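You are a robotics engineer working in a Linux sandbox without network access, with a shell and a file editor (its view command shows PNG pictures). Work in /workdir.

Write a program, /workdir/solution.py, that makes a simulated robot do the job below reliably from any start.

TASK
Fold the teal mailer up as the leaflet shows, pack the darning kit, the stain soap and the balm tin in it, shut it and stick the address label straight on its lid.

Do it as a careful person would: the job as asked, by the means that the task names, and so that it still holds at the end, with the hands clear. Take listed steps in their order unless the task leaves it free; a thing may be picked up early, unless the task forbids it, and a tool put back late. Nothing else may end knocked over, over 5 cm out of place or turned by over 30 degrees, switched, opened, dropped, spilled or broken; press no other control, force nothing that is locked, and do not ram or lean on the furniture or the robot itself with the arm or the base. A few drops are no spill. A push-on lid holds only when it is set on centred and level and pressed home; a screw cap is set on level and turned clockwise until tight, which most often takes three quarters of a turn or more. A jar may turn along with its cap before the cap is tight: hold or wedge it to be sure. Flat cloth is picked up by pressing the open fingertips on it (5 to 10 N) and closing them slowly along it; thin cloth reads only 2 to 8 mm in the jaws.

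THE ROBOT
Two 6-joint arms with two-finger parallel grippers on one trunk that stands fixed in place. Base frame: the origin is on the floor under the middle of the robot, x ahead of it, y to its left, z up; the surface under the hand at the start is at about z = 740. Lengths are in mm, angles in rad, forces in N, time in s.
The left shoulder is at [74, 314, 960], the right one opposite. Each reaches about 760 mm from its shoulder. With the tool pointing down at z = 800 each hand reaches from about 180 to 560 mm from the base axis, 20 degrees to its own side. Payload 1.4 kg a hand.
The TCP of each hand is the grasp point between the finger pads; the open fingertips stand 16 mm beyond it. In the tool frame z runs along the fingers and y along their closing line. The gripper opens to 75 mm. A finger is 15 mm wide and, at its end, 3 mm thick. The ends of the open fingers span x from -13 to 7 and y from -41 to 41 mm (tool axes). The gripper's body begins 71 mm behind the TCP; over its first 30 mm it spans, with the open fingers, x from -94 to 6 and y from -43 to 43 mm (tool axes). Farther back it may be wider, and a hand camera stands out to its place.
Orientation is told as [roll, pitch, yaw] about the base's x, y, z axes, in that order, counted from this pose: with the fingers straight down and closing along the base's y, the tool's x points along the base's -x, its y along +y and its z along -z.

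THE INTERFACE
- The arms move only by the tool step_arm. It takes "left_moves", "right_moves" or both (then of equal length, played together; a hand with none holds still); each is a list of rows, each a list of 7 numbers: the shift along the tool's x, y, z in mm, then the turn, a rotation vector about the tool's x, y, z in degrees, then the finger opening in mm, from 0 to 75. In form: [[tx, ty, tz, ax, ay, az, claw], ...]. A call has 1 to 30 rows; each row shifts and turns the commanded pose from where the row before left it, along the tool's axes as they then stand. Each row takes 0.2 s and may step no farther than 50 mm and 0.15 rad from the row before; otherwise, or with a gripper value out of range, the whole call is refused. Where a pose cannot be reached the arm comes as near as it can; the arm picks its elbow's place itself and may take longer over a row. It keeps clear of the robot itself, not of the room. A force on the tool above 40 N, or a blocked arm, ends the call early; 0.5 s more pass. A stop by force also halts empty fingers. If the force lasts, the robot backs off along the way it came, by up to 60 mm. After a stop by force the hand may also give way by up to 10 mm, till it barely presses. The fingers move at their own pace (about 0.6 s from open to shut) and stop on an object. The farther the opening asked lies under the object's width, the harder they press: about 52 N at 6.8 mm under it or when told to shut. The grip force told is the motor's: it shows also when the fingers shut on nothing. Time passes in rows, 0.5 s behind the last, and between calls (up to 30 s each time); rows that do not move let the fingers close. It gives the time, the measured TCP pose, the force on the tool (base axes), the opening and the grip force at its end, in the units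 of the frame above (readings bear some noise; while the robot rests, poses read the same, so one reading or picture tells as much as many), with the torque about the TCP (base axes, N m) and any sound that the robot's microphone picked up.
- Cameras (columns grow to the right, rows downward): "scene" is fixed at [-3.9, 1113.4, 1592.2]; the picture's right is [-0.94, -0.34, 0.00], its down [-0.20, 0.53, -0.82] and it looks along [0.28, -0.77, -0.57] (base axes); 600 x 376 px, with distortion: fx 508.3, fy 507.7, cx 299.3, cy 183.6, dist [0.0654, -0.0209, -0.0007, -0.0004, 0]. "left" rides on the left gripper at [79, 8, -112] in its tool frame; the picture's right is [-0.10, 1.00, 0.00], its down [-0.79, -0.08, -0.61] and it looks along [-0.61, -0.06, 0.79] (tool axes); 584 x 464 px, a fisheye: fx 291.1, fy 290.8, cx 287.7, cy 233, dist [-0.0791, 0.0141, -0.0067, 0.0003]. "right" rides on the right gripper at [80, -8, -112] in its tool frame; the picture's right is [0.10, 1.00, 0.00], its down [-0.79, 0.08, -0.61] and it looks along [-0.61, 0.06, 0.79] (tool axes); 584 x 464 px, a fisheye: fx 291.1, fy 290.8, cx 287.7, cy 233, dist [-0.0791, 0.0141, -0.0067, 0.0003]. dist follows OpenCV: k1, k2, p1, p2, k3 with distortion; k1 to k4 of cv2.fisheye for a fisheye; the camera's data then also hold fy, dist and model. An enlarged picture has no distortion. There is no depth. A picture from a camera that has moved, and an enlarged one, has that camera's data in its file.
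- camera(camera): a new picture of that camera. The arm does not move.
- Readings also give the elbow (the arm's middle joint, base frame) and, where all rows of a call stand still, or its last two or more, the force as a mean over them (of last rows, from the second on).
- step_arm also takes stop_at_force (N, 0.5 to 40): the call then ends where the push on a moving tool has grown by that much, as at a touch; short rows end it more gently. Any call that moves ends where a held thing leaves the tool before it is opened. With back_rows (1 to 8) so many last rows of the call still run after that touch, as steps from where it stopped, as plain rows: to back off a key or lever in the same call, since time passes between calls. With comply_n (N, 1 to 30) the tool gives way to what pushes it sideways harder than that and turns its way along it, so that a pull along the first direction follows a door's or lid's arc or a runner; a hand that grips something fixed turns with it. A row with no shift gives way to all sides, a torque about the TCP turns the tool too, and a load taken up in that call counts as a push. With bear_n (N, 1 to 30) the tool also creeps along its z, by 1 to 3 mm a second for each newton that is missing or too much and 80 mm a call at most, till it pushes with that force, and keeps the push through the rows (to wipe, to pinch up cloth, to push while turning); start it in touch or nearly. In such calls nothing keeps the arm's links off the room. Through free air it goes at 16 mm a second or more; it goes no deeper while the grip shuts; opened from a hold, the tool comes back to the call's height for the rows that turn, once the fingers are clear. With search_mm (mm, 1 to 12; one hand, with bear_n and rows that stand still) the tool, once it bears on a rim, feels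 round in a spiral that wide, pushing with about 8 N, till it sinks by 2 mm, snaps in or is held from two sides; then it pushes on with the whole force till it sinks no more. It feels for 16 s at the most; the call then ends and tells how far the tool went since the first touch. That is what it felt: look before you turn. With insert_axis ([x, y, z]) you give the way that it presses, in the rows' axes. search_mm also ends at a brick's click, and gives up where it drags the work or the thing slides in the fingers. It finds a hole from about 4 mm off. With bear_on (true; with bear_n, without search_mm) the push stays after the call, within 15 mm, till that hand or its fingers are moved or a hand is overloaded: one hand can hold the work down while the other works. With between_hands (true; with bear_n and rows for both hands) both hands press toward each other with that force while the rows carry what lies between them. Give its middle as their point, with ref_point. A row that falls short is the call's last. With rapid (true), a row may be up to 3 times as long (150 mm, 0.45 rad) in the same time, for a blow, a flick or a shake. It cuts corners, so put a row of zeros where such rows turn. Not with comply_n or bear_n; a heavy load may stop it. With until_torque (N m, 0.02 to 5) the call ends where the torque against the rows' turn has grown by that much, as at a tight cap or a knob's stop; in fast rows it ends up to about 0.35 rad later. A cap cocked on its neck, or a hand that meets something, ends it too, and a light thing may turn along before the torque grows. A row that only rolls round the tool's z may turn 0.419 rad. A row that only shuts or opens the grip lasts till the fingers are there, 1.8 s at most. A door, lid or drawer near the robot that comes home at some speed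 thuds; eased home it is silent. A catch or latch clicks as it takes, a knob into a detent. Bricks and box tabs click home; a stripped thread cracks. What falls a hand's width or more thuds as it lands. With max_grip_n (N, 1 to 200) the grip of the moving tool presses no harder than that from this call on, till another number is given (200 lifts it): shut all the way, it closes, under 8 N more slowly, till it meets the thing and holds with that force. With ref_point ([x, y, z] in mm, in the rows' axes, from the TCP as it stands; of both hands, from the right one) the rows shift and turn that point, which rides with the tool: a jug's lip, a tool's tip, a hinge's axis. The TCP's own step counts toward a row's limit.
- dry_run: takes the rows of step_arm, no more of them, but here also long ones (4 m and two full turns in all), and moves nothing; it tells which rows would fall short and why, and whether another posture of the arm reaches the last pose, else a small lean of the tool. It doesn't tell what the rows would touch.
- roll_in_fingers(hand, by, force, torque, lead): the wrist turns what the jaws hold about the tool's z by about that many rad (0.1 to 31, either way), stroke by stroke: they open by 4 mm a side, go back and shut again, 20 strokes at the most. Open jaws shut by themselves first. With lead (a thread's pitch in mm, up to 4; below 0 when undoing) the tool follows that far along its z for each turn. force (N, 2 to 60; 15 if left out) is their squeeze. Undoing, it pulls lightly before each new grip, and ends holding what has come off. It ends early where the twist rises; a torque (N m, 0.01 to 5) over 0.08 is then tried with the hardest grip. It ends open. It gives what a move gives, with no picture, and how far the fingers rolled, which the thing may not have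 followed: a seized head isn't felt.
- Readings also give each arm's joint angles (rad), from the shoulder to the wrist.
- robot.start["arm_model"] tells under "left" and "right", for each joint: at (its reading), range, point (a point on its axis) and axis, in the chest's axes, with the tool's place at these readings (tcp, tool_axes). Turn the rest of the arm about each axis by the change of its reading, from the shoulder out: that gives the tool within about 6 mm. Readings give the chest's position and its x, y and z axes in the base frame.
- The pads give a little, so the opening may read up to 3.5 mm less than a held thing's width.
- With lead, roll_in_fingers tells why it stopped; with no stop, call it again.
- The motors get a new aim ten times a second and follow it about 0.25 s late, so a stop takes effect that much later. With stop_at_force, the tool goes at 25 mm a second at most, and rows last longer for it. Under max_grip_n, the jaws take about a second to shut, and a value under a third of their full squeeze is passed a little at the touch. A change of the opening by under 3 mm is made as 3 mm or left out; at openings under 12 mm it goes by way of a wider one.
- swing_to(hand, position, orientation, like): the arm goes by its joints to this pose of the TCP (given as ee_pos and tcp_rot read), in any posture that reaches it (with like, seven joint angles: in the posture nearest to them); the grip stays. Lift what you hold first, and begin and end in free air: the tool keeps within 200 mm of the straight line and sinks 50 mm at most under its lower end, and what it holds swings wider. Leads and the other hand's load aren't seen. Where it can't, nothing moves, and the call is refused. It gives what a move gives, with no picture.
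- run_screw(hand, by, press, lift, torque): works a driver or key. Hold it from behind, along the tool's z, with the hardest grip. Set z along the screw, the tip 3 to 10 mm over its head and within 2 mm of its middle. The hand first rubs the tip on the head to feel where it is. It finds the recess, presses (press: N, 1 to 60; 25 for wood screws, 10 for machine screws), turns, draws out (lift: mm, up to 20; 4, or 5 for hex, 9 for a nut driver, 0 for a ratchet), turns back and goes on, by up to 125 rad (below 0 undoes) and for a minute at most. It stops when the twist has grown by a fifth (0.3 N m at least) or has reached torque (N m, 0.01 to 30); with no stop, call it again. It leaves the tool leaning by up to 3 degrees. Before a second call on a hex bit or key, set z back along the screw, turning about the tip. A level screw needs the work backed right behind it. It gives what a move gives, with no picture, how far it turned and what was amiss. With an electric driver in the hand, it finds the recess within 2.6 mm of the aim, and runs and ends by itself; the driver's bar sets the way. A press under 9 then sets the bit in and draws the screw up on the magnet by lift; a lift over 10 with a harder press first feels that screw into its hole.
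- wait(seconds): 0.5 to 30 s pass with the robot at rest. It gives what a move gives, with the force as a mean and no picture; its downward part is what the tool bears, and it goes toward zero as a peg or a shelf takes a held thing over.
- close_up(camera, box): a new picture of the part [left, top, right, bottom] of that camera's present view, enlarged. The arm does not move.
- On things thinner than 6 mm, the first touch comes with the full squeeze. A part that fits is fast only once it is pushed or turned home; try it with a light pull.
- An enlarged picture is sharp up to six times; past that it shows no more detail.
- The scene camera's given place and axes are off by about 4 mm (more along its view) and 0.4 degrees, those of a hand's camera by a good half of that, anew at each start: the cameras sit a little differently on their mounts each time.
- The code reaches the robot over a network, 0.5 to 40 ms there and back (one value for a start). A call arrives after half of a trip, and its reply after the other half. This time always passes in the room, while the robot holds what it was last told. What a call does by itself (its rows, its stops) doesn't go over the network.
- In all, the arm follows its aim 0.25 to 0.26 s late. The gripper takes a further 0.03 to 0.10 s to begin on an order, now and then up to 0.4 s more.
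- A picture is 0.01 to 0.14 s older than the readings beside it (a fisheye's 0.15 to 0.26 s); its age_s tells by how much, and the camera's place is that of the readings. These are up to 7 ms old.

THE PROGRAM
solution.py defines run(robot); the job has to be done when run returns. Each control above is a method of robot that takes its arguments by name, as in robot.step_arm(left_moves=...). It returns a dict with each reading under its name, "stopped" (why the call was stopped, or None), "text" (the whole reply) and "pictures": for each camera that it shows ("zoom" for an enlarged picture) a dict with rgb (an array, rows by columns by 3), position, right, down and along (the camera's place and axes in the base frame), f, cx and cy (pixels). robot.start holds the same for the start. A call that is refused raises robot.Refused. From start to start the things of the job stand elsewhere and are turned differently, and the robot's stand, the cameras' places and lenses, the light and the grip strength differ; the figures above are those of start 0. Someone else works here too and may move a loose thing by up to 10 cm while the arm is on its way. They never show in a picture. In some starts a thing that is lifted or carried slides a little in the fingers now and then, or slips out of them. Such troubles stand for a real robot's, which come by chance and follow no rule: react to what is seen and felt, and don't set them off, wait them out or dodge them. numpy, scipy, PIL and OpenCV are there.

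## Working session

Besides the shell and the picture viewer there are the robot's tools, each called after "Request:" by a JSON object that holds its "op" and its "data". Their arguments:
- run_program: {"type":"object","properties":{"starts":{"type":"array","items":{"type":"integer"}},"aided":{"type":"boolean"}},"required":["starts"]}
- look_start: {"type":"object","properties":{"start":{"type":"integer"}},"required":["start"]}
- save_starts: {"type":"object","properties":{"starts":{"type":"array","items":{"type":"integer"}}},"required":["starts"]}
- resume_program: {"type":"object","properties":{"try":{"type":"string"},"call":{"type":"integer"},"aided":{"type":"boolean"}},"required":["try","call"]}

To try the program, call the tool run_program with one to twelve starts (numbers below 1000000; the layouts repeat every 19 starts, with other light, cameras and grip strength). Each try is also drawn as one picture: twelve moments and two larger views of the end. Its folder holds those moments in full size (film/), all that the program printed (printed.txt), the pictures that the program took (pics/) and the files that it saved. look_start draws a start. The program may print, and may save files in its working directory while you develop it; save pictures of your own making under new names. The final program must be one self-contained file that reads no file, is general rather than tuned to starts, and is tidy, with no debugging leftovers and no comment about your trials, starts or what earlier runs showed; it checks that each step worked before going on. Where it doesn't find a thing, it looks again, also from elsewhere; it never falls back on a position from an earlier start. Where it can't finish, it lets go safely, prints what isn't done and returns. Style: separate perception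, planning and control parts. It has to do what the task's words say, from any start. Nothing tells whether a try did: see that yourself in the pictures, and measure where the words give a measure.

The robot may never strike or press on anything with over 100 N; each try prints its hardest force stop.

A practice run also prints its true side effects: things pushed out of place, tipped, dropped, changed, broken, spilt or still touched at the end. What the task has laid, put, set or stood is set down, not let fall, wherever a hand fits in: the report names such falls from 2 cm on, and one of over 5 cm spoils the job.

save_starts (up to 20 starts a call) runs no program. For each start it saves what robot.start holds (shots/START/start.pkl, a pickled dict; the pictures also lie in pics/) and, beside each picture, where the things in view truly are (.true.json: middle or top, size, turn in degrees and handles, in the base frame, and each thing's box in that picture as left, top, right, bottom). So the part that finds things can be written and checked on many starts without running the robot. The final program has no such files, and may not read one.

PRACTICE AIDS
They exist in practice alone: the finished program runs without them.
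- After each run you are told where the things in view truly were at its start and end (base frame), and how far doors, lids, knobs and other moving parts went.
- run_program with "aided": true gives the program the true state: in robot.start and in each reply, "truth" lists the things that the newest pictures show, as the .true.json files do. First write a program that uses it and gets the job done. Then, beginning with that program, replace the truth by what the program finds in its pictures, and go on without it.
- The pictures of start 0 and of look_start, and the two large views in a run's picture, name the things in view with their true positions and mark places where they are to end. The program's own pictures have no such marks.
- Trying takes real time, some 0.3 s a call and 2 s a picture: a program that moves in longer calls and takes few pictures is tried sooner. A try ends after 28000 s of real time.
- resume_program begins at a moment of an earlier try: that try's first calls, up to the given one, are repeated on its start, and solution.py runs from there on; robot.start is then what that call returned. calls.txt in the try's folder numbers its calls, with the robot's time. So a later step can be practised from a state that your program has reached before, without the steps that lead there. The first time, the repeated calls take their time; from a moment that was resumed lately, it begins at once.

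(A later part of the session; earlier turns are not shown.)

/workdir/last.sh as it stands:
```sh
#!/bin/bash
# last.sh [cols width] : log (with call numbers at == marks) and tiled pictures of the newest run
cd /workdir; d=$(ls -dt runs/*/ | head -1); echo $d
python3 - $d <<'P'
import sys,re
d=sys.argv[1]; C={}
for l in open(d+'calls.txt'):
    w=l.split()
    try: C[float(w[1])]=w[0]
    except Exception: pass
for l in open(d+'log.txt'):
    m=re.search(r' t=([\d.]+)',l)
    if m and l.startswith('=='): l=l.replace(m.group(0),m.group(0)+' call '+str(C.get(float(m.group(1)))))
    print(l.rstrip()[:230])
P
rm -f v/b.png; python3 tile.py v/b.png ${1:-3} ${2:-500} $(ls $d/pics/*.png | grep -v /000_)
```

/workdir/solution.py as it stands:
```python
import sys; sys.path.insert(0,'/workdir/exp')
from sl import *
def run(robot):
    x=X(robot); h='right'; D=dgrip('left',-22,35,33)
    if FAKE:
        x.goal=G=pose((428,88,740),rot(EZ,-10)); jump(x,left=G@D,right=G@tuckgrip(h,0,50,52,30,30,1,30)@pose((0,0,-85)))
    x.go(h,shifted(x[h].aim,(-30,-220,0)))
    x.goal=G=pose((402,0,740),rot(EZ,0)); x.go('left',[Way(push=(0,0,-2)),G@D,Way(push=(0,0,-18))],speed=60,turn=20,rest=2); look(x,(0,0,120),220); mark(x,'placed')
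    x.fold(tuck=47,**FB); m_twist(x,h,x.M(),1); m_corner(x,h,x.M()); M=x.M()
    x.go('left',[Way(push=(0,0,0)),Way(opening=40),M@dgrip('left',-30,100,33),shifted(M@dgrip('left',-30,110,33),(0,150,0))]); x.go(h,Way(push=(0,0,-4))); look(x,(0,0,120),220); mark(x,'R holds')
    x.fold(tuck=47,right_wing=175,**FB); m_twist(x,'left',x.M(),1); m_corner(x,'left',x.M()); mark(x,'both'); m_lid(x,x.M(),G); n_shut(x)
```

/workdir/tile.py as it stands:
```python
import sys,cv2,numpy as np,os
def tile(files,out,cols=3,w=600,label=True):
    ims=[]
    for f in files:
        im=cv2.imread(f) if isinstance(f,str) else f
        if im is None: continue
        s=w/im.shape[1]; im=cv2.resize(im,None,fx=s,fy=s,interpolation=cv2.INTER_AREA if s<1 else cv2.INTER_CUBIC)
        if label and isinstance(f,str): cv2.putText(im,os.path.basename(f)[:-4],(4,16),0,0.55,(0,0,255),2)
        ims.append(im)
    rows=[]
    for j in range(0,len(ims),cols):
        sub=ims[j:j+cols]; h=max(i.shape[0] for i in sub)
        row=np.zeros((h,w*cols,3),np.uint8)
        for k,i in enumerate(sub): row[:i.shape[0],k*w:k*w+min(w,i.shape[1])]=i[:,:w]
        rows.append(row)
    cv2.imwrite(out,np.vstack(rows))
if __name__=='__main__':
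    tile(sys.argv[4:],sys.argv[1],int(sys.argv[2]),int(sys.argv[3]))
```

```bash
cd /workdir && cat exp/sl.py
```

```text
from sk import *
from mailer import panel_pose
BOX={'front':88,'back':89,**{f'{h} {n}':90 for h in HANDS for n in ('outer','top','inner','front ear','back ear')}}
def l_seat(x,h,M,X=-20):
    for i in range(6):
        x.go(h,[Way(opening=20,push=(0,0,0)),M@dgrip(h,X,28,22)],rest=1,max_grip_n=10)
        x.go(h,Way(opening=0),rest=9); g=x.reply[h+'_grasp_force']; heard=sounds(x)
        if not heard: x.go(h,Way(M@dgrip(h,X,18,22),push=(0,0,-15)),rest=2,speed=30); heard=sounds(x)
        print('seat',g,x[h].width,heard,[ang(x,h[0]+n) for n in 'oti'])
        if heard: break
    x.go(h,[Way(x[h].pose,push=(0,0,0)),Way(opening=30)],rest=1,max_grip_n=200)
def tuckgrip(h,phi,t,lam,Y=50,w=10,cam=1,yaw=0):
    """left-side pose; the tuck lies between the fingers, the tips at its crease; lam = forward lean of the hand"""
    c=apply(panel_pose('tuck',{'back':90,'lid':phi,'tuck':t}),(257,Y,1.5))
    return mirror(h,tipat(np.eye(4),c,rot(EY,-lam)@rot(EX,-yaw)@tool_axes((0,0,-1),(0,cam,0))))
def wingtip(h,a,w,pitch=35,yaw=0,cam=1,z=125,rho=42,off=3,phi=0):
    p=apply(hinge((64,0,70),EY,-phi),(64-rho*sind(a)+off*cosd(a),92+rho*cosd(a)+off*sind(a),z))
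    R=rot(EY,-phi)@rot(EZ,yaw)@tool_axes((0,-cosd(pitch),-sind(pitch)),(0,0,cam))
    return mirror(h,tipat(np.eye(4),p,R,(0,-np.sign(R[0,1])*w/2,16)))
def l_tuck(x,h,hold=8):
    M=x.M(); x.fold(**{k.replace(' ','_'):v for k,v in BOX.items()})
    def g(p,t,lam,w=10,out=0): return Way(M@tuckgrip(h,p,t,lam,35,w,1,25)@pose((0,0,-out)),w)
    x.go(h,[Way(M@dgrip(h,-20,150,22),40)]); to(x,**{h:g(0,0,10,40,70).T})
    x.go(h,[g(0,0,10,40),g(0,0,8,14)],rest=1); x.say('tuck in',h,M); x.fold()
    for P in ([g(-3,20,28)],[g(-6,50,54)],[g(-10,75,75),g(-12,95,93)]):
        x.go(h,P,rest=2); x.say('tuck',h,M)
    look(x,(0,0,120),220)
    x.go(h,[g(-5,70,68),g(0,50,52,30),g(0,50,52,30,80)],rest=2); x.say('tuck free',h,M); mark(x,'tuck broken')
    def a(t,w,lam=10,r=42,off=3):
        p=apply(panel_pose('tuck',{'back':90,'tuck':t}),(255+r,35,-off)); R=rot(EY,-lam)@rot(EX,-20)@tool_axes((0,0,-1),(0,1,0))
        return Way(M@mirror(h,tipat(np.eye(4),p,R,(0,-np.sign(R[0,1])*w/2,16))),w)
    x.go(h,[a(45,60,30,85,10),a(40,60,15,50,30)],rest=1)
    for P in ([a(55,60),a(90,65,5)],[a(115,62,5),a(140,42,3)],[a(160,22,0),a(178,0,0)]):
        x.go(h,P,rest=2,speed=70); x.say('tuck over',h,M)
    look(x,(0,0,120),220); x.take(x.robot.wait(seconds=hold))
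    x.go(h,[a(140,42,3),a(110,62,5),a(85,65,5),a(85,65,5,42,40)],rest=3); look(x,(0,0,120),220); mark(x,'tuck done')
def l_wing(x,h,hold=8,pitch=40):
    M=x.M(); x.fold(tuck=90,**{k.replace(' ','_'):v for k,v in BOX.items()})
    def a(t,w,**k): return Way(M@wingtip(h,t,w,pitch,5,1,**k),w)
    to(x,**{h:a(0,10,rho=85,off=15).T}); x.go(h,a(0,10,off=15),rest=1); x.fold()
    for P in ([a(15,10)],[a(35,30)],[a(60,60),a(100,62)],[a(140,42)],[a(160,22),a(178,0)]):
        x.go(h,P,rest=2,speed=70); x.say('wing',h,M)
    look(x,(0,0,120),220); x.take(x.robot.wait(seconds=hold))
    x.go(h,[a(140,42),a(110,62),a(85,65),a(85,65,off=70)],rest=3); look(x,(0,0,120),220); mark(x,'wing done')
def tucktip(h,t,w,lam=10,r=42,off=3,Y=35,yaw=20,phi=0):
    p=apply(panel_pose('tuck',{'back':90,'lid':phi,'tuck':t}),(255+r,Y,-off)); R=rot(EY,-lam)@rot(EX,-yaw)@tool_axes((0,0,-1),(0,1,0))
    return mirror(h,tipat(np.eye(4),p,R,(0,-np.sign(R[0,1])*w/2,16)))
def l_tuck(x,h,hold=8):
    M=x.M(); x.fold(**{k.replace(' ','_'):v for k,v in BOX.items()})
    def g(p,t,lam,w=10,out=0): return Way(M@tuckgrip(h,p,t,lam,30,w,1,30)@pose((0,0,-out)),w)
    to(x,**{h:shifted(g(0,0,10,40,70).T,M[:3,:3]@vec(-30,side(h)*40,0))})
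    x.go(h,[g(0,0,10,40,70),g(0,0,10,40),g(0,0,8,14)],rest=1); x.say('tuck in',h,M); x.fold()
    for P in ([g(-3,20,28)],[g(-6,50,54)],[g(-10,75,75),g(-12,95,93)]):
        x.go(h,P,rest=2); x.say('tuck',h,M)
    look(x,(0,0,120),220)
    x.go(h,[g(-5,70,68),g(0,50,52,30),g(0,50,52,30,85)],rest=2); x.say('tuck free',h,M); mark(x,'tuck broken')
    def a(t,w,lam=10,r=42,off=3): return Way(M@tucktip(h,t,w,lam,r,off,30,33),w)
    x.fold(tuck=50,**{k.replace(' ','_'):v for k,v in BOX.items()})
    x.go(h,[a(48,40,48,95,25),a(45,50,38,55,20)],rest=1); x.fold()
    for P in ([a(55,60,30),a(90,65)],[a(115,62),a(140,42)],[a(160,22,5),a(178,0,0)]):
        x.go(h,P,rest=2,speed=70); x.say('tuck over',h,M)
    look(x,(0,0,120),220); x.take(x.robot.wait(seconds=hold))
    x.go(h,[a(140,42),a(110,62),a(85,65,15),a(85,65,25,42,35)],rest=3); look(x,(0,0,120),220); mark(x,'tuck done')
def wingtwist(h,w,lead=0,pitch=15,r=55,d=10,phi=0):
    T=panel_pose('left wing',{'back':90,'lid':phi,'left wing':w})
    R=T[:3,:3]@rot(EX,lead)@tool_axes((-sind(pitch),-cosd(pitch),0),(-1,0,0))
    return mirror(h,tipat(np.eye(4),apply(T,(132.5+r,92+d,1.5)),R))
def corner(h,phi,w,op,pitch=35,yaw=0,lag=0,r=85,rho=42,off=3):
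    """one finger on the wing's outer face, the other behind the lid; camera away from the hinge"""
    L=panel_pose('lid',{'back':90,'lid':phi}); p=apply(panel_pose('left wing',{'back':90,'lid':phi,'left wing':w}),(132.5+r,92+rho,1.5-off))
    R=rot(EY,lag)@L[:3,:3]@rot(EX,yaw)@tool_axes((-sind(pitch),-cosd(pitch),0),(1,0,0))
    return mirror(h,tipat(np.eye(4),p,R,(0,np.sign(R[:,1]@L[:3,2])*op/2,16)))
FB={k.replace(' ','_'):v for k,v in BOX.items()}
def both(x,f,**k): return x.move(**{h:f(h) for h in HANDS},**k)
def l_wings(x,hold=4):
    M=x.M(); x.fold(tuck=47,**FB)
    def g(h,w,l=0,op=10,out=0): return Way(M@wingtwist(h,w,l,np.interp(w,[0,70],[30,17]),72)@pose((0,0,-out)),op)
    to(x,**{h:g(h,0,out=80).T for h in HANDS}); both(x,lambda h:[g(h,0,0,45,80),g(h,0,0,45)],rest=1); x.fold()
    for P in ([(0,0),(20,6)],[(55,6)],[(90,7)]):
        both(x,lambda h:[g(h,*p) for p in P],rest=2); x.say('twist','left',M)
    look(x,(0,0,120),220); x.take(x.robot.wait(seconds=hold))
    both(x,lambda h:[g(h,50),g(h,48,0,30),g(h,48,0,30,80)],rest=2); look(x,(0,0,120),220); mark(x,'wings')
def cway(M,h,phi,w,op,f=0,down=0,off=3,out=0,rho=42):
    s=np.clip(phi/55,0,1); T=M@corner(h,phi,w,op,24+21*s,0-10*s,3+6*s,93,rho,off)@pose((0,0,-out))
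    n=mirror(h,panel_pose('left wing',{'back':90,'lid':phi,'left wing':w}))[:3,2]
    return Way(T,op,M[:3,:3]@vec(0,n[1]*f,-down))
def l_corners(x):
    M=x.M(); x.fold(tuck=47,left_wing=48,right_wing=48,**FB)
    to(x,**{h:cway(M,h,3,45,50,off=15,out=45).T for h in HANDS}); both(x,lambda h:[cway(M,h,3,45,50,off=15,out=45),cway(M,h,3,48,60,off=8)],rest=1); x.fold()
    for P in ([(3,65,62,2),(3,90,62,5)],[(3,110,58,7),(3,130,42,7)],[(15,130,38,7,3),(30,130,38,7,3)],[(50,130,38,7,2)]):
        both(x,lambda h:[cway(M,h,*p) for p in P],rest=2,speed=70,turn=20); x.say('corner','left',M); x.say('      ','right',M)
    look(x,(0,0,80),220); mark(x,'lid down')
def tway(M,phi,t,f=0,d=36,off=3,Y=-25):
    T=panel_pose('tuck',{'back':90,'lid':phi,'tuck':t})
    R=rot(EY,-np.interp(phi+t,[100,160],[10,30]))@rot(EX,25)@tool_axes((0,0,-1),(0,-1,0))
    return Way(tipat(M,apply(T,(255+d,Y,1.5-off)),R),0,M[:3,:3]@T[:3,2]*f)
def lway(M,phi,f=0,off=2,r=105,Y=-25):
    T=panel_pose('lid',{'back':90,'lid':phi})
    return Way(tipat(M,apply(T,(132.5+r,Y,1.5-off)),rot(EY,-10)@rot(EX,25)@tool_axes((0,0,-1),(0,-1,0))),0,(0,0,-f))
def l_shut(x):
    M=x.M(); h='right'
    x.go(h,[cway(M,h,50,100,60,2),cway(M,h,50,90,60,0,out=70)],rest=2); x.say('R off','left',M)
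    to(x,right=shifted(tway(M,50,47).T,(0,-30,60))); x.go(h,[tway(M,50,47,off=30),tway(M,50,47,off=6)],rest=1)
    for P in ([(50,60,2),(50,80,4)],[(50,112,7)]):
        x.go(h,[tway(M,*p) for p in P],rest=2,speed=70); x.say('tuck',h,M)
    look(x,(0,0,80),220)
    x.move(left=cway(M,'left',68,125,40,7,2),right=tway(M,68,112,7),rest=2,turn=15); x.say('lower',h,M); look(x,(0,0,80),220)
    x.go(h,[tway(M,68,100,2),tway(M,68,90,0,20,15),tway(M,68,90,0,-20,15),lway(M,68,0,20),lway(M,68,3)],rest=1); x.say('on lid',h,M)
    x.go('left',[cway(M,'left',68,100,60,2),cway(M,'left',64,90,60,0,out=70)],rest=1); x.say('L off',h,M)
    for p in ((80,5),(90,8),(90,16)):
        x.go(h,lway(M,*p),rest=2,speed=50); x.say('press',h,M); print(sounds(x))
    x.go(h,[lway(M,90),lway(M,90,0,60)],rest=3); look(x,(0,0,60),200); x.take(x.robot.wait(seconds=10)); mark(x,'shut')
def l_corners(x):
    M=x.M(); x.fold(tuck=47,left_wing=48,right_wing=48,**FB)
    to(x,**{h:cway(M,h,3,45,50,off=15,out=45).T for h in HANDS}); x.say('swung','left',M)
    both(x,lambda h:[cway(M,h,3,45,50,off=15,out=45),cway(M,h,3,48,50,off=12)],rest=2); x.fold(); x.say('near','left',M); x.say('    ','right',M); look(x,(0,0,80),220)
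    for P in ([(3,50,50,0,0,4)],[(3,58,52,1,0,3,40)],[(3,70,56,2,0,3,38)],[(3,90,58,4,0,3,38)]):
        both(x,lambda h:[cway(M,h,*p) for p in P],rest=2,speed=40,turn=20); x.say('corner','left',M); x.say('      ','right',M)
    look(x,(0,0,80),220)
def m_twist(x,h,M,hold=4):
    def g(w,l=0,op=10,out=0): return Way(M@wingtwist(h,w,l,np.interp(w,[0,70],[30,17]),66)@pose((0,0,-out)),op)
    to(x,**{h:g(0,out=80).T}); x.go(h,[g(0,0,45,80),g(0,0,45)],rest=1); f=x.folds; x.fold()
    x.go(h,[g(0,0),g(20,6),g(55,6),g(90,7)],rest=2); x.say('twist',h,M)
    x.take(x.robot.wait(seconds=hold))
    x.go(h,[g(50),g(48,0,30),g(48,0,30,80)],rest=2); x.folds={**f,h+' wing':48}; look(x,(0,0,120),220); mark(x,'twisted')
def m_corner(x,h,M,end):
    o=other(h); A=x[o].aim; base=x[o].push
    to(x,**{h:cway(M,h,3,45,50,off=15,out=45).T}); x.go(h,[cway(M,h,3,45,50,off=15,out=45),cway(M,h,3,48,50,off=10)],rest=1); x.fold()
    for P in ([(3,65,58,2,0),(3,90,60,5,2)],[(3,110,56,7,3),(3,130,42,7,3)]):
        W=[cway(M,h,*p,rho=40) for p in P]
        x.move(**{h:W,o:[Way(push=base-w.push*(1,1,0)) for w in W]},rest=2,speed=60); x.say('corner',h,M); x.say('holder',o,M)
    if end>130:
        x.move(**{h:[cway(M,h,3,155,22,4,3,rho=36),cway(M,h,3,178,0,0,3,rho=34)],o:[Way(),Way(push=base)]},rest=3,speed=60); x.say('sandwich',h,M)
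    look(x,(0,0,120),220); mark(x,'cornered')
def sand(M,h,phi,down=3,op=0,out=0): return cway(M,h,phi,178,op,0,down,rho=34,out=out)
def mway(f,h,M,*a,**k):
    w=f(np.eye(4),*a,**k); S=np.diag([1.,-side(h),1,1]); return Way(M@S@w.T@S,w.opening,M[:3,:3]@(S[:3,:3]@np.array(w.push,float)))
def m_shut(x,M):
    h,o='left','right'
    def Y(f): return M[:3,:3]@vec(0,f,0)
    def hold(phi,f=0): w=sand(M,o,phi,5); w.push=w.push+Y(f); return w
    for P in ((15,30),(50,)):
        x.move(left=[cway(M,h,p,125,42,7,2,rho=40) for p in P],right=[hold(p,4) for p in P],rest=2,turn=20); x.say('lower',h,M); x.say('     ',o,M)
    look(x,(0,0,80),220); mark(x,'lid down')
    x.move(left=[cway(M,h,50,100,60,2),cway(M,h,50,90,60,0,out=70)],right=[hold(50,1),hold(50)],rest=2); x.say('L off',o,M)
    def t(*a,**k): return mway(tway,h,M,*a,**k)
    def l(*a,**k): return mway(lway,h,M,*a,**k)
    to(x,left=shifted(t(50,47).T,(0,30,60))); x.go(h,[t(50,47,off=30),t(50,47,off=6)],rest=1)
    for P in ([(50,60,2),(50,80,4)],[(50,112,7)]):
        W=[t(*p) for p in P]; x.move(left=W,right=[Way(push=hold(50).push-w.push*(1,1,0)*.7) for w in W],rest=2,speed=70); x.say('tuck',h,M)
    look(x,(0,0,80),220)
    x.move(left=t(68,112,7),right=Way(hold(68).T),rest=2,turn=15); x.say('lower',h,M); look(x,(0,0,80),220); mark(x,'tuck in')
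    x.move(left=t(68,100,2),right=hold(68)); x.go(h,[t(68,90,0,20,15),t(68,90,0,-20,15),l(68,0,20),l(68,3)],rest=1); x.say('on lid',h,M)
    x.go(o,[sand(M,o,68,0,20),sand(M,o,64,0,24,90)],rest=1); x.say('R off',h,M)
    for p in ((80,5),(90,8),(90,16)):
        x.go(h,l(*p),rest=2,speed=50); x.say('press',h,M); print(sounds(x))
    x.go(h,[l(90),l(90,0,60)],rest=3); look(x,(0,0,60),200); x.take(x.robot.wait(seconds=10)); mark(x,'shut')
def m_corner(x,h,M):
    o=other(h); base=x[o].push
    to(x,**{h:cway(M,h,3,45,50,off=15,out=45).T}); x.go(h,[cway(M,h,3,45,50,off=15,out=45),cway(M,h,3,48,50,off=10)],rest=1); x.fold()
    W=[cway(M,h,*p,rho=40) for p in ((3,65,58,1.5),(3,90,60,3),(3,110,56,4),(3,130,42,4))]
    x.move(**{h:W,o:[Way(push=base-w.push*(1,1,0)*.7) for w in W]},rest=2,speed=60); x.say('corner',h,M); x.say('holder',o,M)
    x.move(**{h:[cway(M,h,3,155,22,2,rho=36),cway(M,h,3,178,0,rho=34)],o:[Way(),Way(push=base)]},rest=3,speed=60); x.say('sandwich',h,M)
def cway(M,h,phi,w,op,f=0,down=0,off=3,out=0,rho=42):
    s=np.clip(phi/55,0,1); T=M@corner(h,phi,w,op,24+21*s,0-10*s,3,84,rho,off)@pose((0,0,-out))
    n=mirror(h,panel_pose('left wing',{'back':90,'lid':phi,'left wing':w}))[:3,2]
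    return Way(T,op,M[:3,:3]@vec(0,n[1]*f,-down))
def m_lid(x,M,G):
    def s(h,M,phi,n,down):
        w=sand(M,h,phi,down); w.push=w.push+M[:3,:3]@vec(-cosd(phi),0,-sind(phi))*n; return w
    both(x,lambda h:[s(h,M,3,0,3)]+[s(h,G,p,1.8,4*cosd(p)) for p in (15,30,50,68)],rest=2,turn=20); x.say('low','left',G); x.say('   ','right',G); look(x,(0,0,80),220)
    x.take(x.robot.wait(seconds=10))
    both(x,lambda h:[s(h,G,p,0,0) for p in (50,30)],rest=2,turn=20); x.say('up','left',G); look(x,(0,0,80),220); M=x.M(); phi=30 if FAKE else ang(x,'L'); phi=30 if np.isnan(phi) else phi
    both(x,lambda h:[cway(M,h,phi,*p,rho=r) for *p,r in ((155,24,0,36),(130,46,0,40),(100,62,0,40),(80,62,0,40))]+[cway(M,h,phi,80,62,out=60)],rest=2,speed=70); look(x,(0,0,80),220); mark(x,'released')
def n_shut(x):
    M=x.M(); h,o='left','right'; phi=32 if FAKE else ang(x,'L'); phi=32 if np.isnan(phi) else phi
    x.fold(lid=phi,tuck=42,left_wing=97,right_wing=97,**FB)
    def t(*a,**k): return mway(tway,h,M,*a,**{'Y':-5,'d':42,**k})
    def stop(X,z,f=0): return Way(tipat(M,(X,-5,z),rot(EY,10)@rot(EX,38)@tool_axes((0,0,-1),(0,-1,0))),0,M[:3,:3]@vec(-f,0,0))
    to(x,left=shifted(t(phi,42).T,(0,30,50)),right=shifted(stop(85,120).T,(0,-60,0)))
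    x.move(left=[t(phi,42,off=30),t(phi,42,off=8)],right=[stop(85,110),stop(80,52)]); x.go(o,stop(69,52),rest=1,speed=40); x.fold()
    for P in ([(38,50,1),(44,65,1.5),(48,85,2.5)],[(52,112,4)],[(62,113,4),(70,112,4)]):
        W=[t(*p) for p in P]; x.move(left=W,right=[Way(push=-w.push*(1,1,0)*.8) for w in W],rest=2,speed=50); x.say('tuck',h,M); look(x,(0,0,80),200)
    x.move(left=t(70,104,1),right=Way(push=(0,0,0)),rest=2); x.say('eased',h,M)
    x.go(h,[t(70,90,0,d=35,off=15),shifted(t(70,90,0,d=35,off=15).T,(-20,80,40))],rest=2); x.say('off',h,M); mark(x,'tuck in')
    def l(*a,**k): return lway(M,*a,Y=-5,r=95,**k)
    x.go(o,[stop(80,52),stop(80,130),l(66,0,25),l(70,2)])
    for p in ((80,4),(90,8),(90,16)):
        x.go(o,l(*p),rest=2,speed=50); x.say('press',o,M); print(sounds(x))
    x.take(x.robot.wait(seconds=10))
    x.go(o,[l(90),l(90,0,60)],rest=3); look(x,(0,0,60),200); x.take(x.robot.wait(seconds=10)); mark(x,'shut')
```

Request:
{"op": "resume_program", "data": {"try": "070_start9", "call": 168, "aided": true}}

```text
start 9: the program ran to its end; ended at 501 s after 52 calls; force stops 0; side effects: care parcel lid is still touched; care parcel flap is still touched; picture: runs/074_start9/film.png
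truly, at the start (base frame, mm): teal mailer middle [436.0, 37.0, 741.0], turned -104.0 degrees; darning kit middle [434.0, 381.0, 748.0], turned -53.0 degrees; teal mailer inside top [440.0, 36.0, 743.0], turned -104.0 degrees; stain soap middle [655.0, 276.0, 748.0], turned -172.0 degrees; balm tin middle [629.0, 367.0, 748.0], turned 85.0 degrees; address label middle [432.0, -355.0, 815.0], turned -90.0 degrees; teal mailer left front ear middle [373.0, 185.0, 741.0], turned to -0.0 degrees (shut 90.0, open 0.0); label feeder middle [470.0, -354.0, 777.0], turned -90.0 degrees; teal mailer left wall top middle [478.0, 207.0, 741.0], turned to 0.0 degrees (shut 90.0, open 0.0); teal mailer left inner wall middle [486.0, 243.0, 741.0], turned to 0.0 degrees (shut 90.0, open 0.0); teal mailer left outer wall middle [469.0, 171.0, 741.0], turned to 0.0 degrees (shut 90.0, open 0.0); teal mailer front wall middle [341.0, 60.0, 741.0], turned to 0.0 degrees (shut 90.0, open 0.0); teal mailer right inner wall middle [385.0, -168.0, 741.0], turned to 0.0 degrees (shut 90.0, open 0.0); teal mailer left back ear middle [560.0, 139.0, 741.0], turned to 0.0 degrees (shut 90.0, open 0.0); teal mailer right wall top middle [394.0, -133.0, 741.0], turned to 0.0 degrees (shut 90.0, open 0.0); teal mailer right front ear middle [311.0, -65.0, 741.0], turned to -0.0 degrees (shut 90.0, open 0.0)
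truly, at the end (base frame, mm): teal mailer middle [365.0, 28.0, 741.0], turned -90.0 degrees; darning kit middle [434.0, 381.0, 748.0], turned -53.0 degrees; teal mailer inside top [369.0, 28.0, 743.0], turned -90.0 degrees; stain soap middle [655.0, 276.0, 748.0], turned -172.0 degrees; balm tin middle [629.0, 367.0, 748.0], turned 85.0 degrees; address label middle [432.0, -355.0, 815.0], turned -90.0 degrees; teal mailer lid middle [371.0, 28.0, 836.0], turned to 63.4 degrees (shut 90.0, open 0.0); teal mailer tuck flap middle [285.0, 29.0, 857.0], turned to 37.3 degrees (shut 90.0, open 0.0); teal mailer right lid wing middle [359.0, -58.0, 814.0], turned to 103.0 degrees (shut 90.0, open 0.0); teal mailer left lid wing middle [360.0, 115.0, 814.0], turned to 103.0 degrees (shut 90.0, open 0.0); teal mailer right wall top middle [364.0, -72.0, 810.0], turned to 88.0 degrees (shut 90.0, open 0.0); teal mailer left wall top middle [365.0, 128.0, 809.0], turned to 92.8 degrees (shut 90.0, open 0.0); teal mailer left front ear middle [330.0, 128.0, 774.0], turned to 89.6 degrees (shut 90.0, open 0.0); teal mailer front wall middle [301.0, 28.0, 775.0], turned to 90.7 degrees (shut 90.0, open 0.0); teal mailer right inner wall middle [364.0, -68.0, 776.0], turned to 91.4 degrees (shut 90.0, open 0.0); teal mailer back wall middle [428.0, 28.0, 776.0], turned to 91.1 degrees (shut 90.0, open 0.0)
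truly, parts that move: teal mailer left front ear turns from 90 (shut) to 0 (open) degrees: -0 at the start, -0 to 89.9 on the way, 89.6 at the end; teal mailer left wall top turns from 90 (shut) to 0 (open) degrees: 0 at the start, 0 to 94.1 on the way, 92.8 at the end; teal mailer left inner wall turns from 90 (shut) to 0 (open) degrees: 0 at the start, 0 to 86.8 on the way, 86.6 at the end; teal mailer left outer wall turns from 90 (shut) to 0 (open) degrees: 0 at the start, 0 to 90.3 on the way, 89.6 at the end; teal mailer front wall turns from 90 (shut) to 0 (open) degrees: 0 at the start, 0 to 90.8 on the way, 90.7 at the end; teal mailer right inner wall turns from 90 (shut) to 0 (open) degrees: 0 at the start, 0 to 91.4 on the way, 91.4 at the end; teal mailer left back ear turns from 90 (shut) to 0 (open) degrees: 0 at the start, 0 to 89.9 on the way, 89.6 at the end; teal mailer right wall top turns from 90 (shut) to 0 (open) degrees: 0 at the start, 0 to 88.1 on the way, 88 at the end
```

```bash
cd /workdir && ./last.sh 4 400 | sed -E 's/ (lbe|lfe|rbe|rfe|li|lo|lt|ri|ro|rt|F)=[-0-9.]+//g'
```

```text
runs/074_start9/
== placed t=374.0 call 171 [405.0, 6.0, 741.0] 0 t0 B=89 L=0.6 lw=12 rw=-1.4
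twist tip [ 53.6 -93.8 140.1] err [-0.5 -1.8  3.8] F [-0.5 -2.2  0.4] w9.2 | [405.0, 6.0, 741.0] 0 t0 L=2.6 rw=87.9
== twisted t=388.8 call 177 [405.0, 6.0, 741.0] 0 t0 B=89.6 lw=12 rw=46.6
corner tip [ 46.4 -65.4 153.8] err [-1.6  2.9  1.5] F [ 3.2 -2.9 -1.1] w42.1 | [405.0, 6.0, 741.0] 0 t0 T=41.8 rw=124.8
holder tip [-25.4  99.7  32.6] err [-0.3  5.9 -2.3] F [ 1.1  3.9 17.8] w8.6 | [405.0, 6.0, 741.0] 0 t0 T=41.8 rw=124.8
sandwich tip [ 59.  -63.4 155.8] err [ 3.1 -5.3  2.1] F [-1.1 -3.   0.6] w6.2 | [405.0, 6.0, 742.0] 0 t0 L=2.5 T=41.8 rw=172
== R holds t=405.6 call 184 [401.0, 13.0, 742.0] -2 t0 B=89.9 T=41.8 lw=12 rw=172
twist tip [ 54.9  95.4 137.6] err [0.9 3.3 1.5] F [-0.2  2.3  1.3] w10.1 | [401.0, 15.0, 742.0] -2 t0 T=41.8 lw=87.2 rw=172
== twisted t=420.4 call 190 [401.0, 15.0, 742.0] -2 t0 T=41.8 lw=46.2 rw=172
corner tip [ 44.3  64.4 149.4] err [-3.6 -3.9 -2.9] F [ 1.7  2.3 -0.7] w41.8 | [401.0, 15.0, 742.0] -2 t0 T=41.8 lw=125.3 rw=172
holder tip [ 61.6 -65.  154.3] err [-0.2  0.   0.7] F [-0.7 -1.7  3.5] w5.5 | [401.0, 15.0, 742.0] -2 t0 T=41.8 lw=125.3 rw=172
sandwich tip [ 55.6  62.9 150.9] err [ 0.1  4.8 -2.6] F [-3.1  1.5  0.1] w5.8 | [396.0, 15.0, 742.0] -1 t0 L=-0.3 T=41.8 lw=172 rw=172
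== both t=431.7 call 194 [396.0, 15.0, 742.0] -1 t0 L=-0.3 T=41.8 lw=172 rw=172
low tip [-11.4  67.1 102.6] err [3.8 8.9 4.8] F [-1.2  9.   5.7] w5.8 | [395.0, 3.0, 749.0] 0 t7 L=71 lw=172 rw=172
    tip [-13.4 -63.4 102. ] err [ 2.  -5.4  4.2] F [-0.2 -7.2  4.5] w5.8 | [395.0, 3.0, 749.0] 0 t7 L=71 lw=172 rw=172
up tip [ 28.5  65.9 138.2] err [ 9.2  7.3 -2.1] F [-2.2  2.7  1.6] w5.6 | [397.0, 3.0, 755.0] 0 t13 L=41.8 T=41.8 lw=172 rw=172
== released t=453.9 call 201 [409.0, 3.0, 741.0] 0 t0 T=41.8 lw=103.4 rw=103.4
tuck tip [-62.8   6.  120.1] err [-2.8  0.8 -5.3] F [-0.4 -1.5  2. ] w0.0 | [411.0, 4.0, 741.0] -1 t0 B=90.8 L=63.5 T=51.4 lw=103.2 rw=103.3
tuck tip [-44.5   3.1 110.5] err [ 2.5 -1.8  4.5] F [-4.6  0.3  3.6] w0.0 | [418.0, 4.0, 741.0] -4 t0 B=91.1 L=71.9 T=46.7 lw=103.2 rw=103.2
tuck tip [-21.9  -4.7  99.7] err [29.1 -9.3 28.4] F [ 0.1 -0.3  2.9] w0.0 | [399.0, 4.0, 741.0] -5 t0 B=91.1 L=70.4 T=46.3 lw=103.1 rw=103.1
eased tip [-39.6  -3.3  87.6] err [17.8 -8.  16.3] F [ 1.9 -1.3  0.9] w0.0 | [390.0, 5.0, 741.0] -6 t0 B=91.1 L=79.9 T=46.2 lw=103.1 rw=103.1
off tip [-92.5  79.4 128.1] err [ 4.3 -5.6  3.7] F [ 1.1 -1.9 -0.2] w0.0 | [365.0, 26.0, 741.0] 0 t0 B=91.1 L=62.7 T=46.1 lw=103
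== tuck in t=471.2 call 212 [365.0, 26.0, 741.0] 0 t0 B=91.1 L=62.7 T=46.1 lw=103
press tip [-35. -10.  86.] err [-5.5 -4.7 -2.3] F [0.8 0.1 3.2] w0.0 | [365.0, 26.0, 741.0] 0 t0 B=91.1 L=73.9 T=46.1 lw=103 rw=103
[]
press tip [-37.2 -10.6  72.4] err [-5.9 -5.3  0.6] F [-0.3 -1.1 10.4] w0.0 | [365.0, 26.0, 741.0] 0 t0 B=91.1 L=86.7 T=40.9 rw=103
[]
press tip [-37.9 -11.9  70.9] err [-6.7 -6.5 -0.9] F [-1.2 -0.8 16.8] w0.0 | [365.0, 26.0, 741.0] 0 t0 B=91.1 L=86.9 T=37.3 rw=103
[]
== shut t=500.9 call 220 [365.0, 28.0, 741.0] 0 t0 L=63.4 T=37.3 lw=103 rw=103
```

View /workdir/v/b.png

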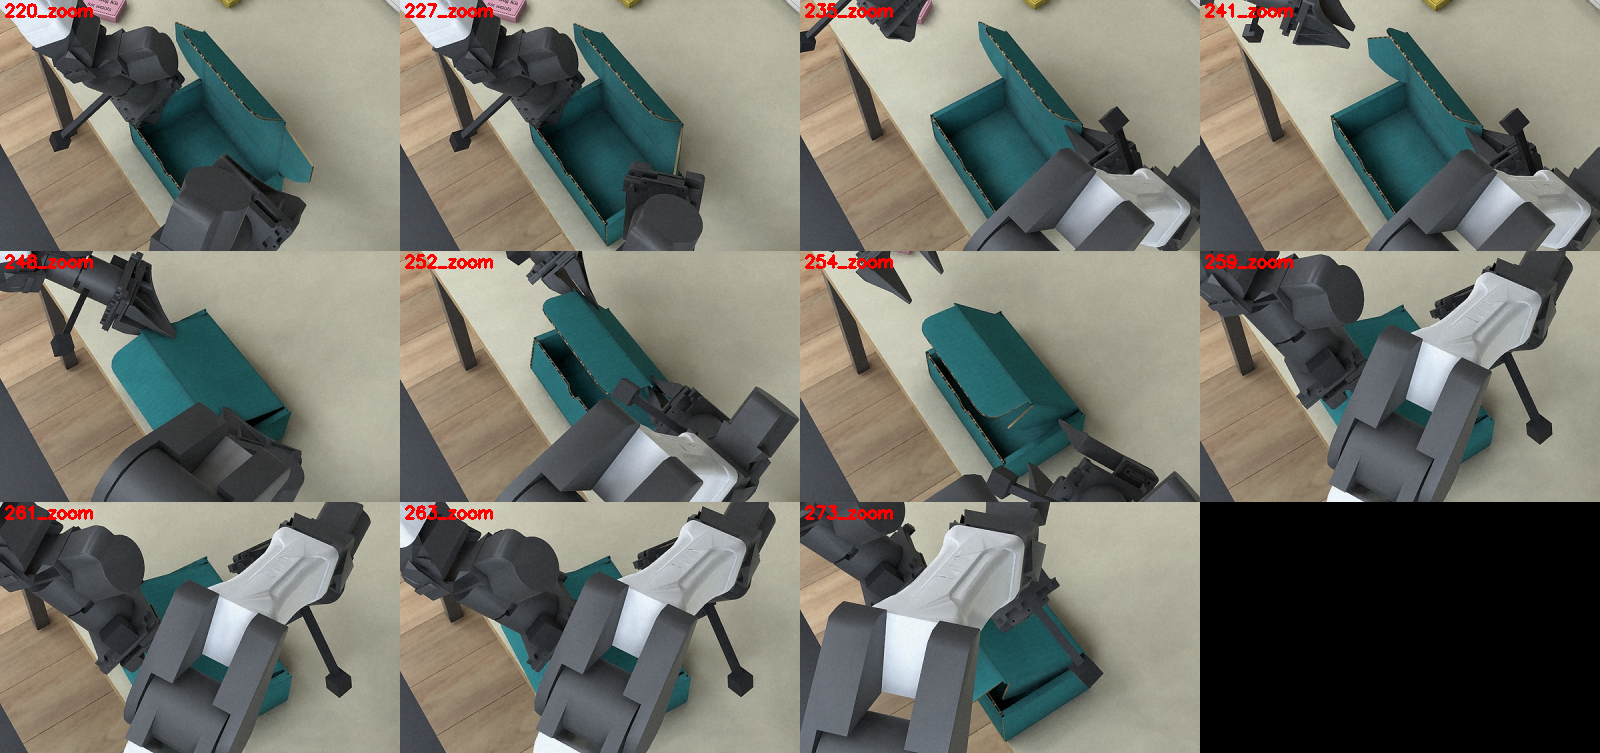

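```bash
cd /workdir && cat src/mailer.py && grep -n -i "tuck" runs/070_start9/log.txt | sed -E 's/ (lbe|lfe|rbe|rfe|li|lo|lt|ri|ro|rt|F)=[-0-9.]+//g' && cat exp/x1.py && cat last.sh fake.py
```

```text
import numpy as np
from geom import *

TABLE = 740.0
CARD = 3.0
SIDE = {'left': 1, 'right': -1}


def both_halves(half):
    return half + [(x, -y) for x, y in half[::-1]]


def cut_pattern():
    """The blank's panels: name -> (parent, point on the crease, its axis, outline), in the flat blank's frame."""
    ear = [(65.5, 100), (66, 155), (70, 159), (113, 159), (127, 133), (129, 100)]
    panels = {
        'base': (None, (0, 0), EY, both_halves([(-64, 103), (64, 103)])),
        'front': ('base', (-64, 0), EY, both_halves([(-121, 0), (-124, 7), (-131, 10), (-131, 100), (-64, 100)])),
        'back': ('base', (64, 0), -EY, both_halves([(64, 100), (132.5, 100)])),
        'lid': ('back', (132.5, 0), -EY, both_halves([(132.5, 92), (255, 92)])),
        'tuck': ('lid', (255, 0), -EY, both_halves([(255, 87), (296, 87), (310, 81), (316, 67)])),
    }
    for side, s in SIDE.items():
        for name, parent, y, outline in (
                ('front ear', 'front', 100, [(-x, y) for x, y in ear]),
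                ('back ear', 'back', 100, ear),
                ('wing', 'lid', 92, [(134, 92), (138, 107), (150, 123), (170, 139.5), (186, 149.5), (227, 150), (248, 92)]),
                ('outer', 'base', 103, [(-64, 103), (-64, 171), (64, 171), (64, 103)]),
                ('top', side + ' outer', 171, [(-62, 171), (-62, 178), (62, 178), (62, 171)]),
                ('inner', side + ' top', 178, [(-60, 178), (-58, 242.6), (58, 242.6), (60, 178)])):
            panels[f'{side} {name}'] = (parent, (0, s * y), s * EX, [(x, s * y) for x, y in outline])
    return {name: (parent, vec(*point, CARD / 2), axis, np.array([(*p, CARD / 2) for p in outline], float))
            for name, (parent, point, axis, outline) in panels.items()}


PANELS = cut_pattern()


def panel_pose(name, folds):
    """Where the folds (degrees, by panel) take a panel of the flat blank."""
    parent, point, axis, _ = PANELS[name]
    if parent is None:
        return np.eye(4)
    return panel_pose(parent, folds) @ hinge(point, axis, folds.get(name, 0.0))
11:tuck in tip [ 62.2 -28.1 198.7] err [-2.1  1.8  4.1] F [-2.9 -2.  -0.5] w14.4 | [424.0, 87.0, 742.0] -10 t0 L=2.1 lw=12 rw=-1.4
12:tuck tip [ 60.8 -29.1 194.1] err [-8.5  0.9  0.1] F [0.9 2.  2.7] w9.4 | [424.0, 87.0, 742.0] -10 t0 L=3.8 T=14.8 lw=12 rw=-1.4
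13:tuck tip [ 70.9 -28.8 194.9] err [-4.4  1.1  1.7] F [-1.1 -0.   1.2] w9.1 | [424.0, 87.0, 742.0] -10 t0 L=-1.1 T=48.3 lw=12 rw=-1.4
14:tuck tip [ 82.3 -25.8 194.7] err [-5.1  4.1  4.5] F [-2.4 -1.1  1.4] w8.9 | [424.0, 87.0, 742.0] -10 t0 L=-5.4 T=92.4 lw=12 rw=-1.4
15:tuck free tip [  4.2 -68.6 241.3] err [-0.2  3.7  2. ] F [1.8 2.  0.5] w29.5 | [425.0, 87.0, 742.0] -10 t0 B=88.8 L=0.6 T=46.6 lw=12 rw=-1.4
16:== tuck broken t=367.4 [425.0, 87.0, 742.0] -10 t0 B=88.8 L=0.6 T=46.6 lw=12 rw=-1.4
17:tuck over tip [ 56.4 -24.3 215.9] err [ 1.9  5.4 12.9] F [-2.7 -3.  -0.1] w63.6 | [425.0, 87.0, 741.0] -10 t0 B=90.2 L=6.2 T=58.7 lw=12 rw=-1.4
18:tuck over tip [ 63.9 -19.  197.5] err [ 8.7 10.2 29.9] F [2.5 1.2 7.2] w41.9 | [425.0, 87.0, 741.0] -10 t0 B=91.1 L=8.8 T=47 lw=12 rw=-1.4
19:tuck over tip [ 70.8 -18.1 192.8] err [11.4 10.8 41.3] F [-3.3 -4.6  5.9] w0.0 | [425.0, 87.0, 741.0] -10 t0 B=90.6 L=-3.4 T=46.6 lw=12 rw=-1.4
20:== tuck done t=385.7 [425.0, 87.0, 742.0] -10 t0 B=91.1 L=1.5 T=46.3 lw=12
import sys,pickle,numpy as np
sys.path.insert(0,'/workdir/src')
from arms import *
np.set_printoptions(precision=1,suppress=True,linewidth=200)
SHORT={'front wall':'F','back wall':'B','lid':'L','tuck flap':'T','left outer wall':'lo','left wall top':'lt','left inner wall':'li','right outer wall':'ro','right wall top':'rt','right inner wall':'ri','left front ear':'lfe','right front ear':'rfe','left back ear':'lbe','right back ear':'rbe','left lid wing':'lw','right lid wing':'rw'}
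def tstr(tr):
    s=''
    for t in tr or []:
        if t['name']=='teal mailer': s+='%s %g t%g '%(t['centre'],t['yaw']+90,t['tilt'])
    return s+' '.join(sorted('%s=%g'%(SHORT.get(t['name'][12:],t['name'][12:]),t['now']) for t in tr or [] if 'now' in t and abs(t['now'])>0.25))
class X(Mover):
    def __init__(s,robot,n=9):
        st=dict(pickle.load(open(f'/workdir/shots/{n}/start.pkl','rb')))
        super().__init__(robot,st); s.truth=None; s.n=n
        C=pickle.load(open('/workdir/exp/calib.pkl','rb'))
        for h in HANDS: s[h].calibration=C[n][h]; s[h].aim=s[h].pose
        s.take(robot.start); s.log=[]
        k=s.key()
        if robot.start['time_s']>0:
            want=np.array(os.path.basename(k).split('_'),float)
            near=[f for f in os.listdir('/tmp/states') if (np.abs(np.array(f.split('_'),float)-want)<=(.25,1,1)).all()]
            k=max(('/tmp/states/'+f for f in near),key=os.path.getmtime)
            for h,v in pickle.load(open(k,'rb')).items(): s[h].command,s[h].command_q,s[h].opening,s[h].push,s[h].aim=v
    def key(s):
        r=s.reply; return '/tmp/states/%.1f_%.0f_%.0f'%(r['time_s'],sum(r['left_ee_pos']),sum(r['right_ee_pos']))
    def play(s,*a,**k):
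        ok=super().play(*a,**k)
        for h,r in a[0].items(): s.log.append(dict(h=h,rows=[q for q,_ in r],rest=a[1],ok=ok,q=s[h].q,F=s.reply[h+'_wrist_force'],m=s.reply[h+'_moment']))
        pickle.dump(s.log,open('moves.pkl','wb'))
        if FAKE:
            import clear,inspect
            seen={}
            for i in range(0,len(next(iter(a[0].values())))):
                for o in clear.report(s,getattr(s,'goal',None),getattr(s,'folds',None),lim=6,q={h:s[h].joints_for(r[i][1].T,r[i][0])[0] for h,r in a[0].items()}):
                    k,d=o.rsplit(' ',1); seen[k]=min(seen.get(k,99),float(d))
            if seen: builtins.print([(f.function,f.lineno) for f in inspect.stack() if f.function[1]=='_' or f.function[:5]=='sweep'][:1],seen)
            return ok
        os.makedirs('/tmp/states',exist_ok=True)
        pickle.dump({h:(s[h].command,s[h].command_q,s[h].opening,s[h].push,s[h].aim) for h in HANDS},open(s.key(),'wb')); return ok
    def take(s,r):
        super().take(r); s.truth=r.get('truth',s.truth)
    def clear(s,tag,M,**folds):
        if FAKE:
            import clear; builtins.print(tag,clear.report(s,M,{k.replace('_',' '):v for k,v in folds.items()}))
    def fold(s,**f): s.folds=None if not f else {**(getattr(s,'folds',None) or {}),**{k.replace('_',' '):v for k,v in f.items()}}
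    def M(s):
        t=[t for t in s.truth if t['name']=='teal mailer'][0]
        return pose((*t['centre'][:2],740),rot(EZ,t['yaw']+90))
    def pic(s,cam='scene',box=None):
        r=s.robot.close_up(camera=cam,box=[int(b) for b in box]) if box is not None else s.robot.camera(camera=cam)
        s.truth=r.get('truth',s.truth); return list(r['pictures'].values())[0]
    def say(s,tag,h=None,M=np.eye(4)):
        x=''
        if h: x='tip %s err %s F %s w%.1f'%(apply(inv(M)@s[h].pose,(0,0,TIP)),M[:3,:3].T@(s[h].pose[:3,3]-s[h].aim[:3,3]),M[:3,:3].T@s[h].force,s[h].width)
        print(tag,x,'|',tstr(s.truth))
def tip(M,p,R,point=(0,0,TIP)):
    return M@pose(p,R)@pose(-np.array(point,float))
import builtins
_f=open('log.txt','w')
def print(*a): builtins.print(*a,file=_f,flush=True)
import arms; arms.print=print
import os; FAKE=os.getcwd()=='/tmp/fake'
if FAKE: X.M=lambda s: s.goal
def ang(x,n):
    r=[t['now'] for t in x.truth if 'now' in t and SHORT.get(t['name'][12:],t['name'][12:])==n]
    return r[0] if r else np.nan
def sind(a): return np.sin(np.radians(a))
def cosd(a): return np.cos(np.radians(a))

def drag(x,G):
    if FAKE: x.goal=pose((436,37,740),rot(EZ,-14))
    M=x.M()
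    RR=tool_axes((0.3,.2,-1),(-1,0,0)); RL=tool_axes((0.3,-.2,-1),(-1,0,0))
    def both(M,z,X=84,Y=170,**k): x.move(right=Way(tip(M,(X,-Y,z),RR),0),left=Way(tip(M,(X,Y,z),RL),0),**k)
    both(M,90);both(M,15,rest=1);both(M,-3,rest=1,speed=40);both(M,-3,70,163,speed=40)
    both(G,-3,62,162,speed=60,turn=15,rest=2); x.say('drag','left',G)
    both(G,50,90,170); x.goal=G
def side(h): return 1 if h=='left' else -1
def mir(h,R,p=None):
    S=np.diag([1.,side(h),1]); return S@R@S
def at(M,h,p,R,point=(0,0,TIP)):
    s=vec(1,side(h),1); return M@pose(s*p,mir(h,R))@pose(-s*point)
def scoop(x,h,E,say=lambda t:None,depth=22,t0=12,inside=32,end_yaw=0):
    """E: frame at the edge, y outward (mirrored for the right hand)"""
    R0=tool_axes((0,0,-1),(-1,0,0)); P=(-6,37.5,16)
    def w(Y,z,t,tw=0,yaw=10): return at(E,h,(6,Y,z),rot(EZ,-yaw)@rot(EX,-t)@rot(EY,-tw)@R0,P)
    x.go(h,Way(w(18,35,t0),75),rest=1); x.go(h,w(13,8,t0)); x.go(h,w(13,-5,t0),speed=50)
    x.go(h,w(-depth,-3,t0),speed=50); say('in')
    x.go(h,w(-depth,19,t0),speed=50); say('lift')
    x.go(h,w(-depth,19,t0,32),speed=50); say('twist')
    x.go(h,w(-depth,19,56,32),speed=50); say('tilt')
    x.go(h,w(-inside,12,58,10,end_yaw),speed=50); say('slide')
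def cz(x,n):
    r=[t['centre'][2]-741.5 for t in x.truth if SHORT.get(t['name'][12:],t['name'][12:])==n]
    return r[0] if r else np.nan
def jump(x,**P):
    f=getattr(x,'folds',None); x.folds=None
    x.swing(**{h:x[h].joints_for(T,x[h].chain.solve(T))[0] for h,T in P.items()}); x.folds=f
def to(x,rest=0,**P): x.swing(rest,**{h:x[h].joints_for(T,x[h].chain.solve(T))[0] for h,T in P.items()})
#!/bin/bash
# last.sh [cols width] : log (with call numbers at == marks) and tiled pictures of the newest run
cd /workdir; d=$(ls -dt runs/*/ | head -1); echo $d
python3 - $d <<'P'
import sys,re
d=sys.argv[1]; C={}
for l in open(d+'calls.txt'):
    w=l.split()
    try: C[float(w[1])]=w[0]
    except Exception: pass
for l in open(d+'log.txt'):
    m=re.search(r' t=([\d.]+)',l)
    if m and l.startswith('=='): l=l.replace(m.group(0),m.group(0)+' call '+str(C.get(float(m.group(1)))))
    print(l.rstrip()[:230])
P
rm -f v/b.png; python3 tile.py v/b.png ${1:-3} ${2:-500} $(ls $d/pics/*.png | grep -v /000_)
"""offline kinematic check of solution.py (no physics)"""
import sys,pickle,json,runpy,os,numpy as np
sys.path.insert(0,'/workdir/src')
from geom import *
class Fake:
    def __init__(s,n):
        s.start=pickle.load(open(f'/workdir/shots/{n}/start.pkl','rb')); st=s.start
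        st['truth']=json.load(open(f'/workdir/shots/{n}/pics/000_scene.true.json'))['things']
        s.ch={h:Chain(st['arm_model'][h],np.array(st['chest position'])) for h in('left','right')}
        s.r=dict(st); s.T={h:pose(st[h+'_ee_pos'],from_rpy(st[h+'_tcp_rot'])) for h in s.ch}; s.q={h:np.array(st[h+'_joint angles'])[Chain.USED] for h in s.ch}; s.n=0; s.t=0
    def step_arm(s,left_moves=None,right_moves=None,**k):
        s.n+=1; s.t+=.5+.2*len(left_moves or right_moves)
        for h,rows in(('left',left_moves),('right',right_moves)):
            for r in rows or []:
                assert np.linalg.norm(r[:3])<=50 and np.linalg.norm(r[3:6])<=8.59,r
                s.T[h]=s.T[h]@pose(r[:3],exp_rot(np.radians(r[3:6]))); s.q[h]=s.ch[h].ik(s.T[h],s.q[h])[0]; s.r[h+'_gripper_width']=r[6]
            s.r[h+'_ee_pos']=s.T[h][:3,3]; s.r[h+'_tcp_rot']=to_rpy(s.T[h][:3,:3]); s.r[h+'_joint angles']=np.insert(s.q[h],2,0)
        s.r['time_s']=s.t
        return dict(s.r)
    def wait(s,**k): return dict(s.r)
    def camera(s,camera,**k): s.n+=1; return {'pictures':{camera:s.start['pictures'][camera]}}
    close_up=camera
os.makedirs('/tmp/fake',exist_ok=True); os.chdir('/tmp/fake')
f=Fake(int(sys.argv[1]) if len(sys.argv)>1 else 9)
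try: runpy.run_path('/workdir/solution.py')['run'](f); print('ok',f.n,'calls',round(f.t),'s')
except Exception as e:
    import traceback; tb=[t for t in traceback.extract_tb(e.__traceback__) if 'arms.py' not in t.filename][1:]
    print('FAIL',repr(e),[(os.path.basename(t.filename),t.lineno) for t in tb])
```

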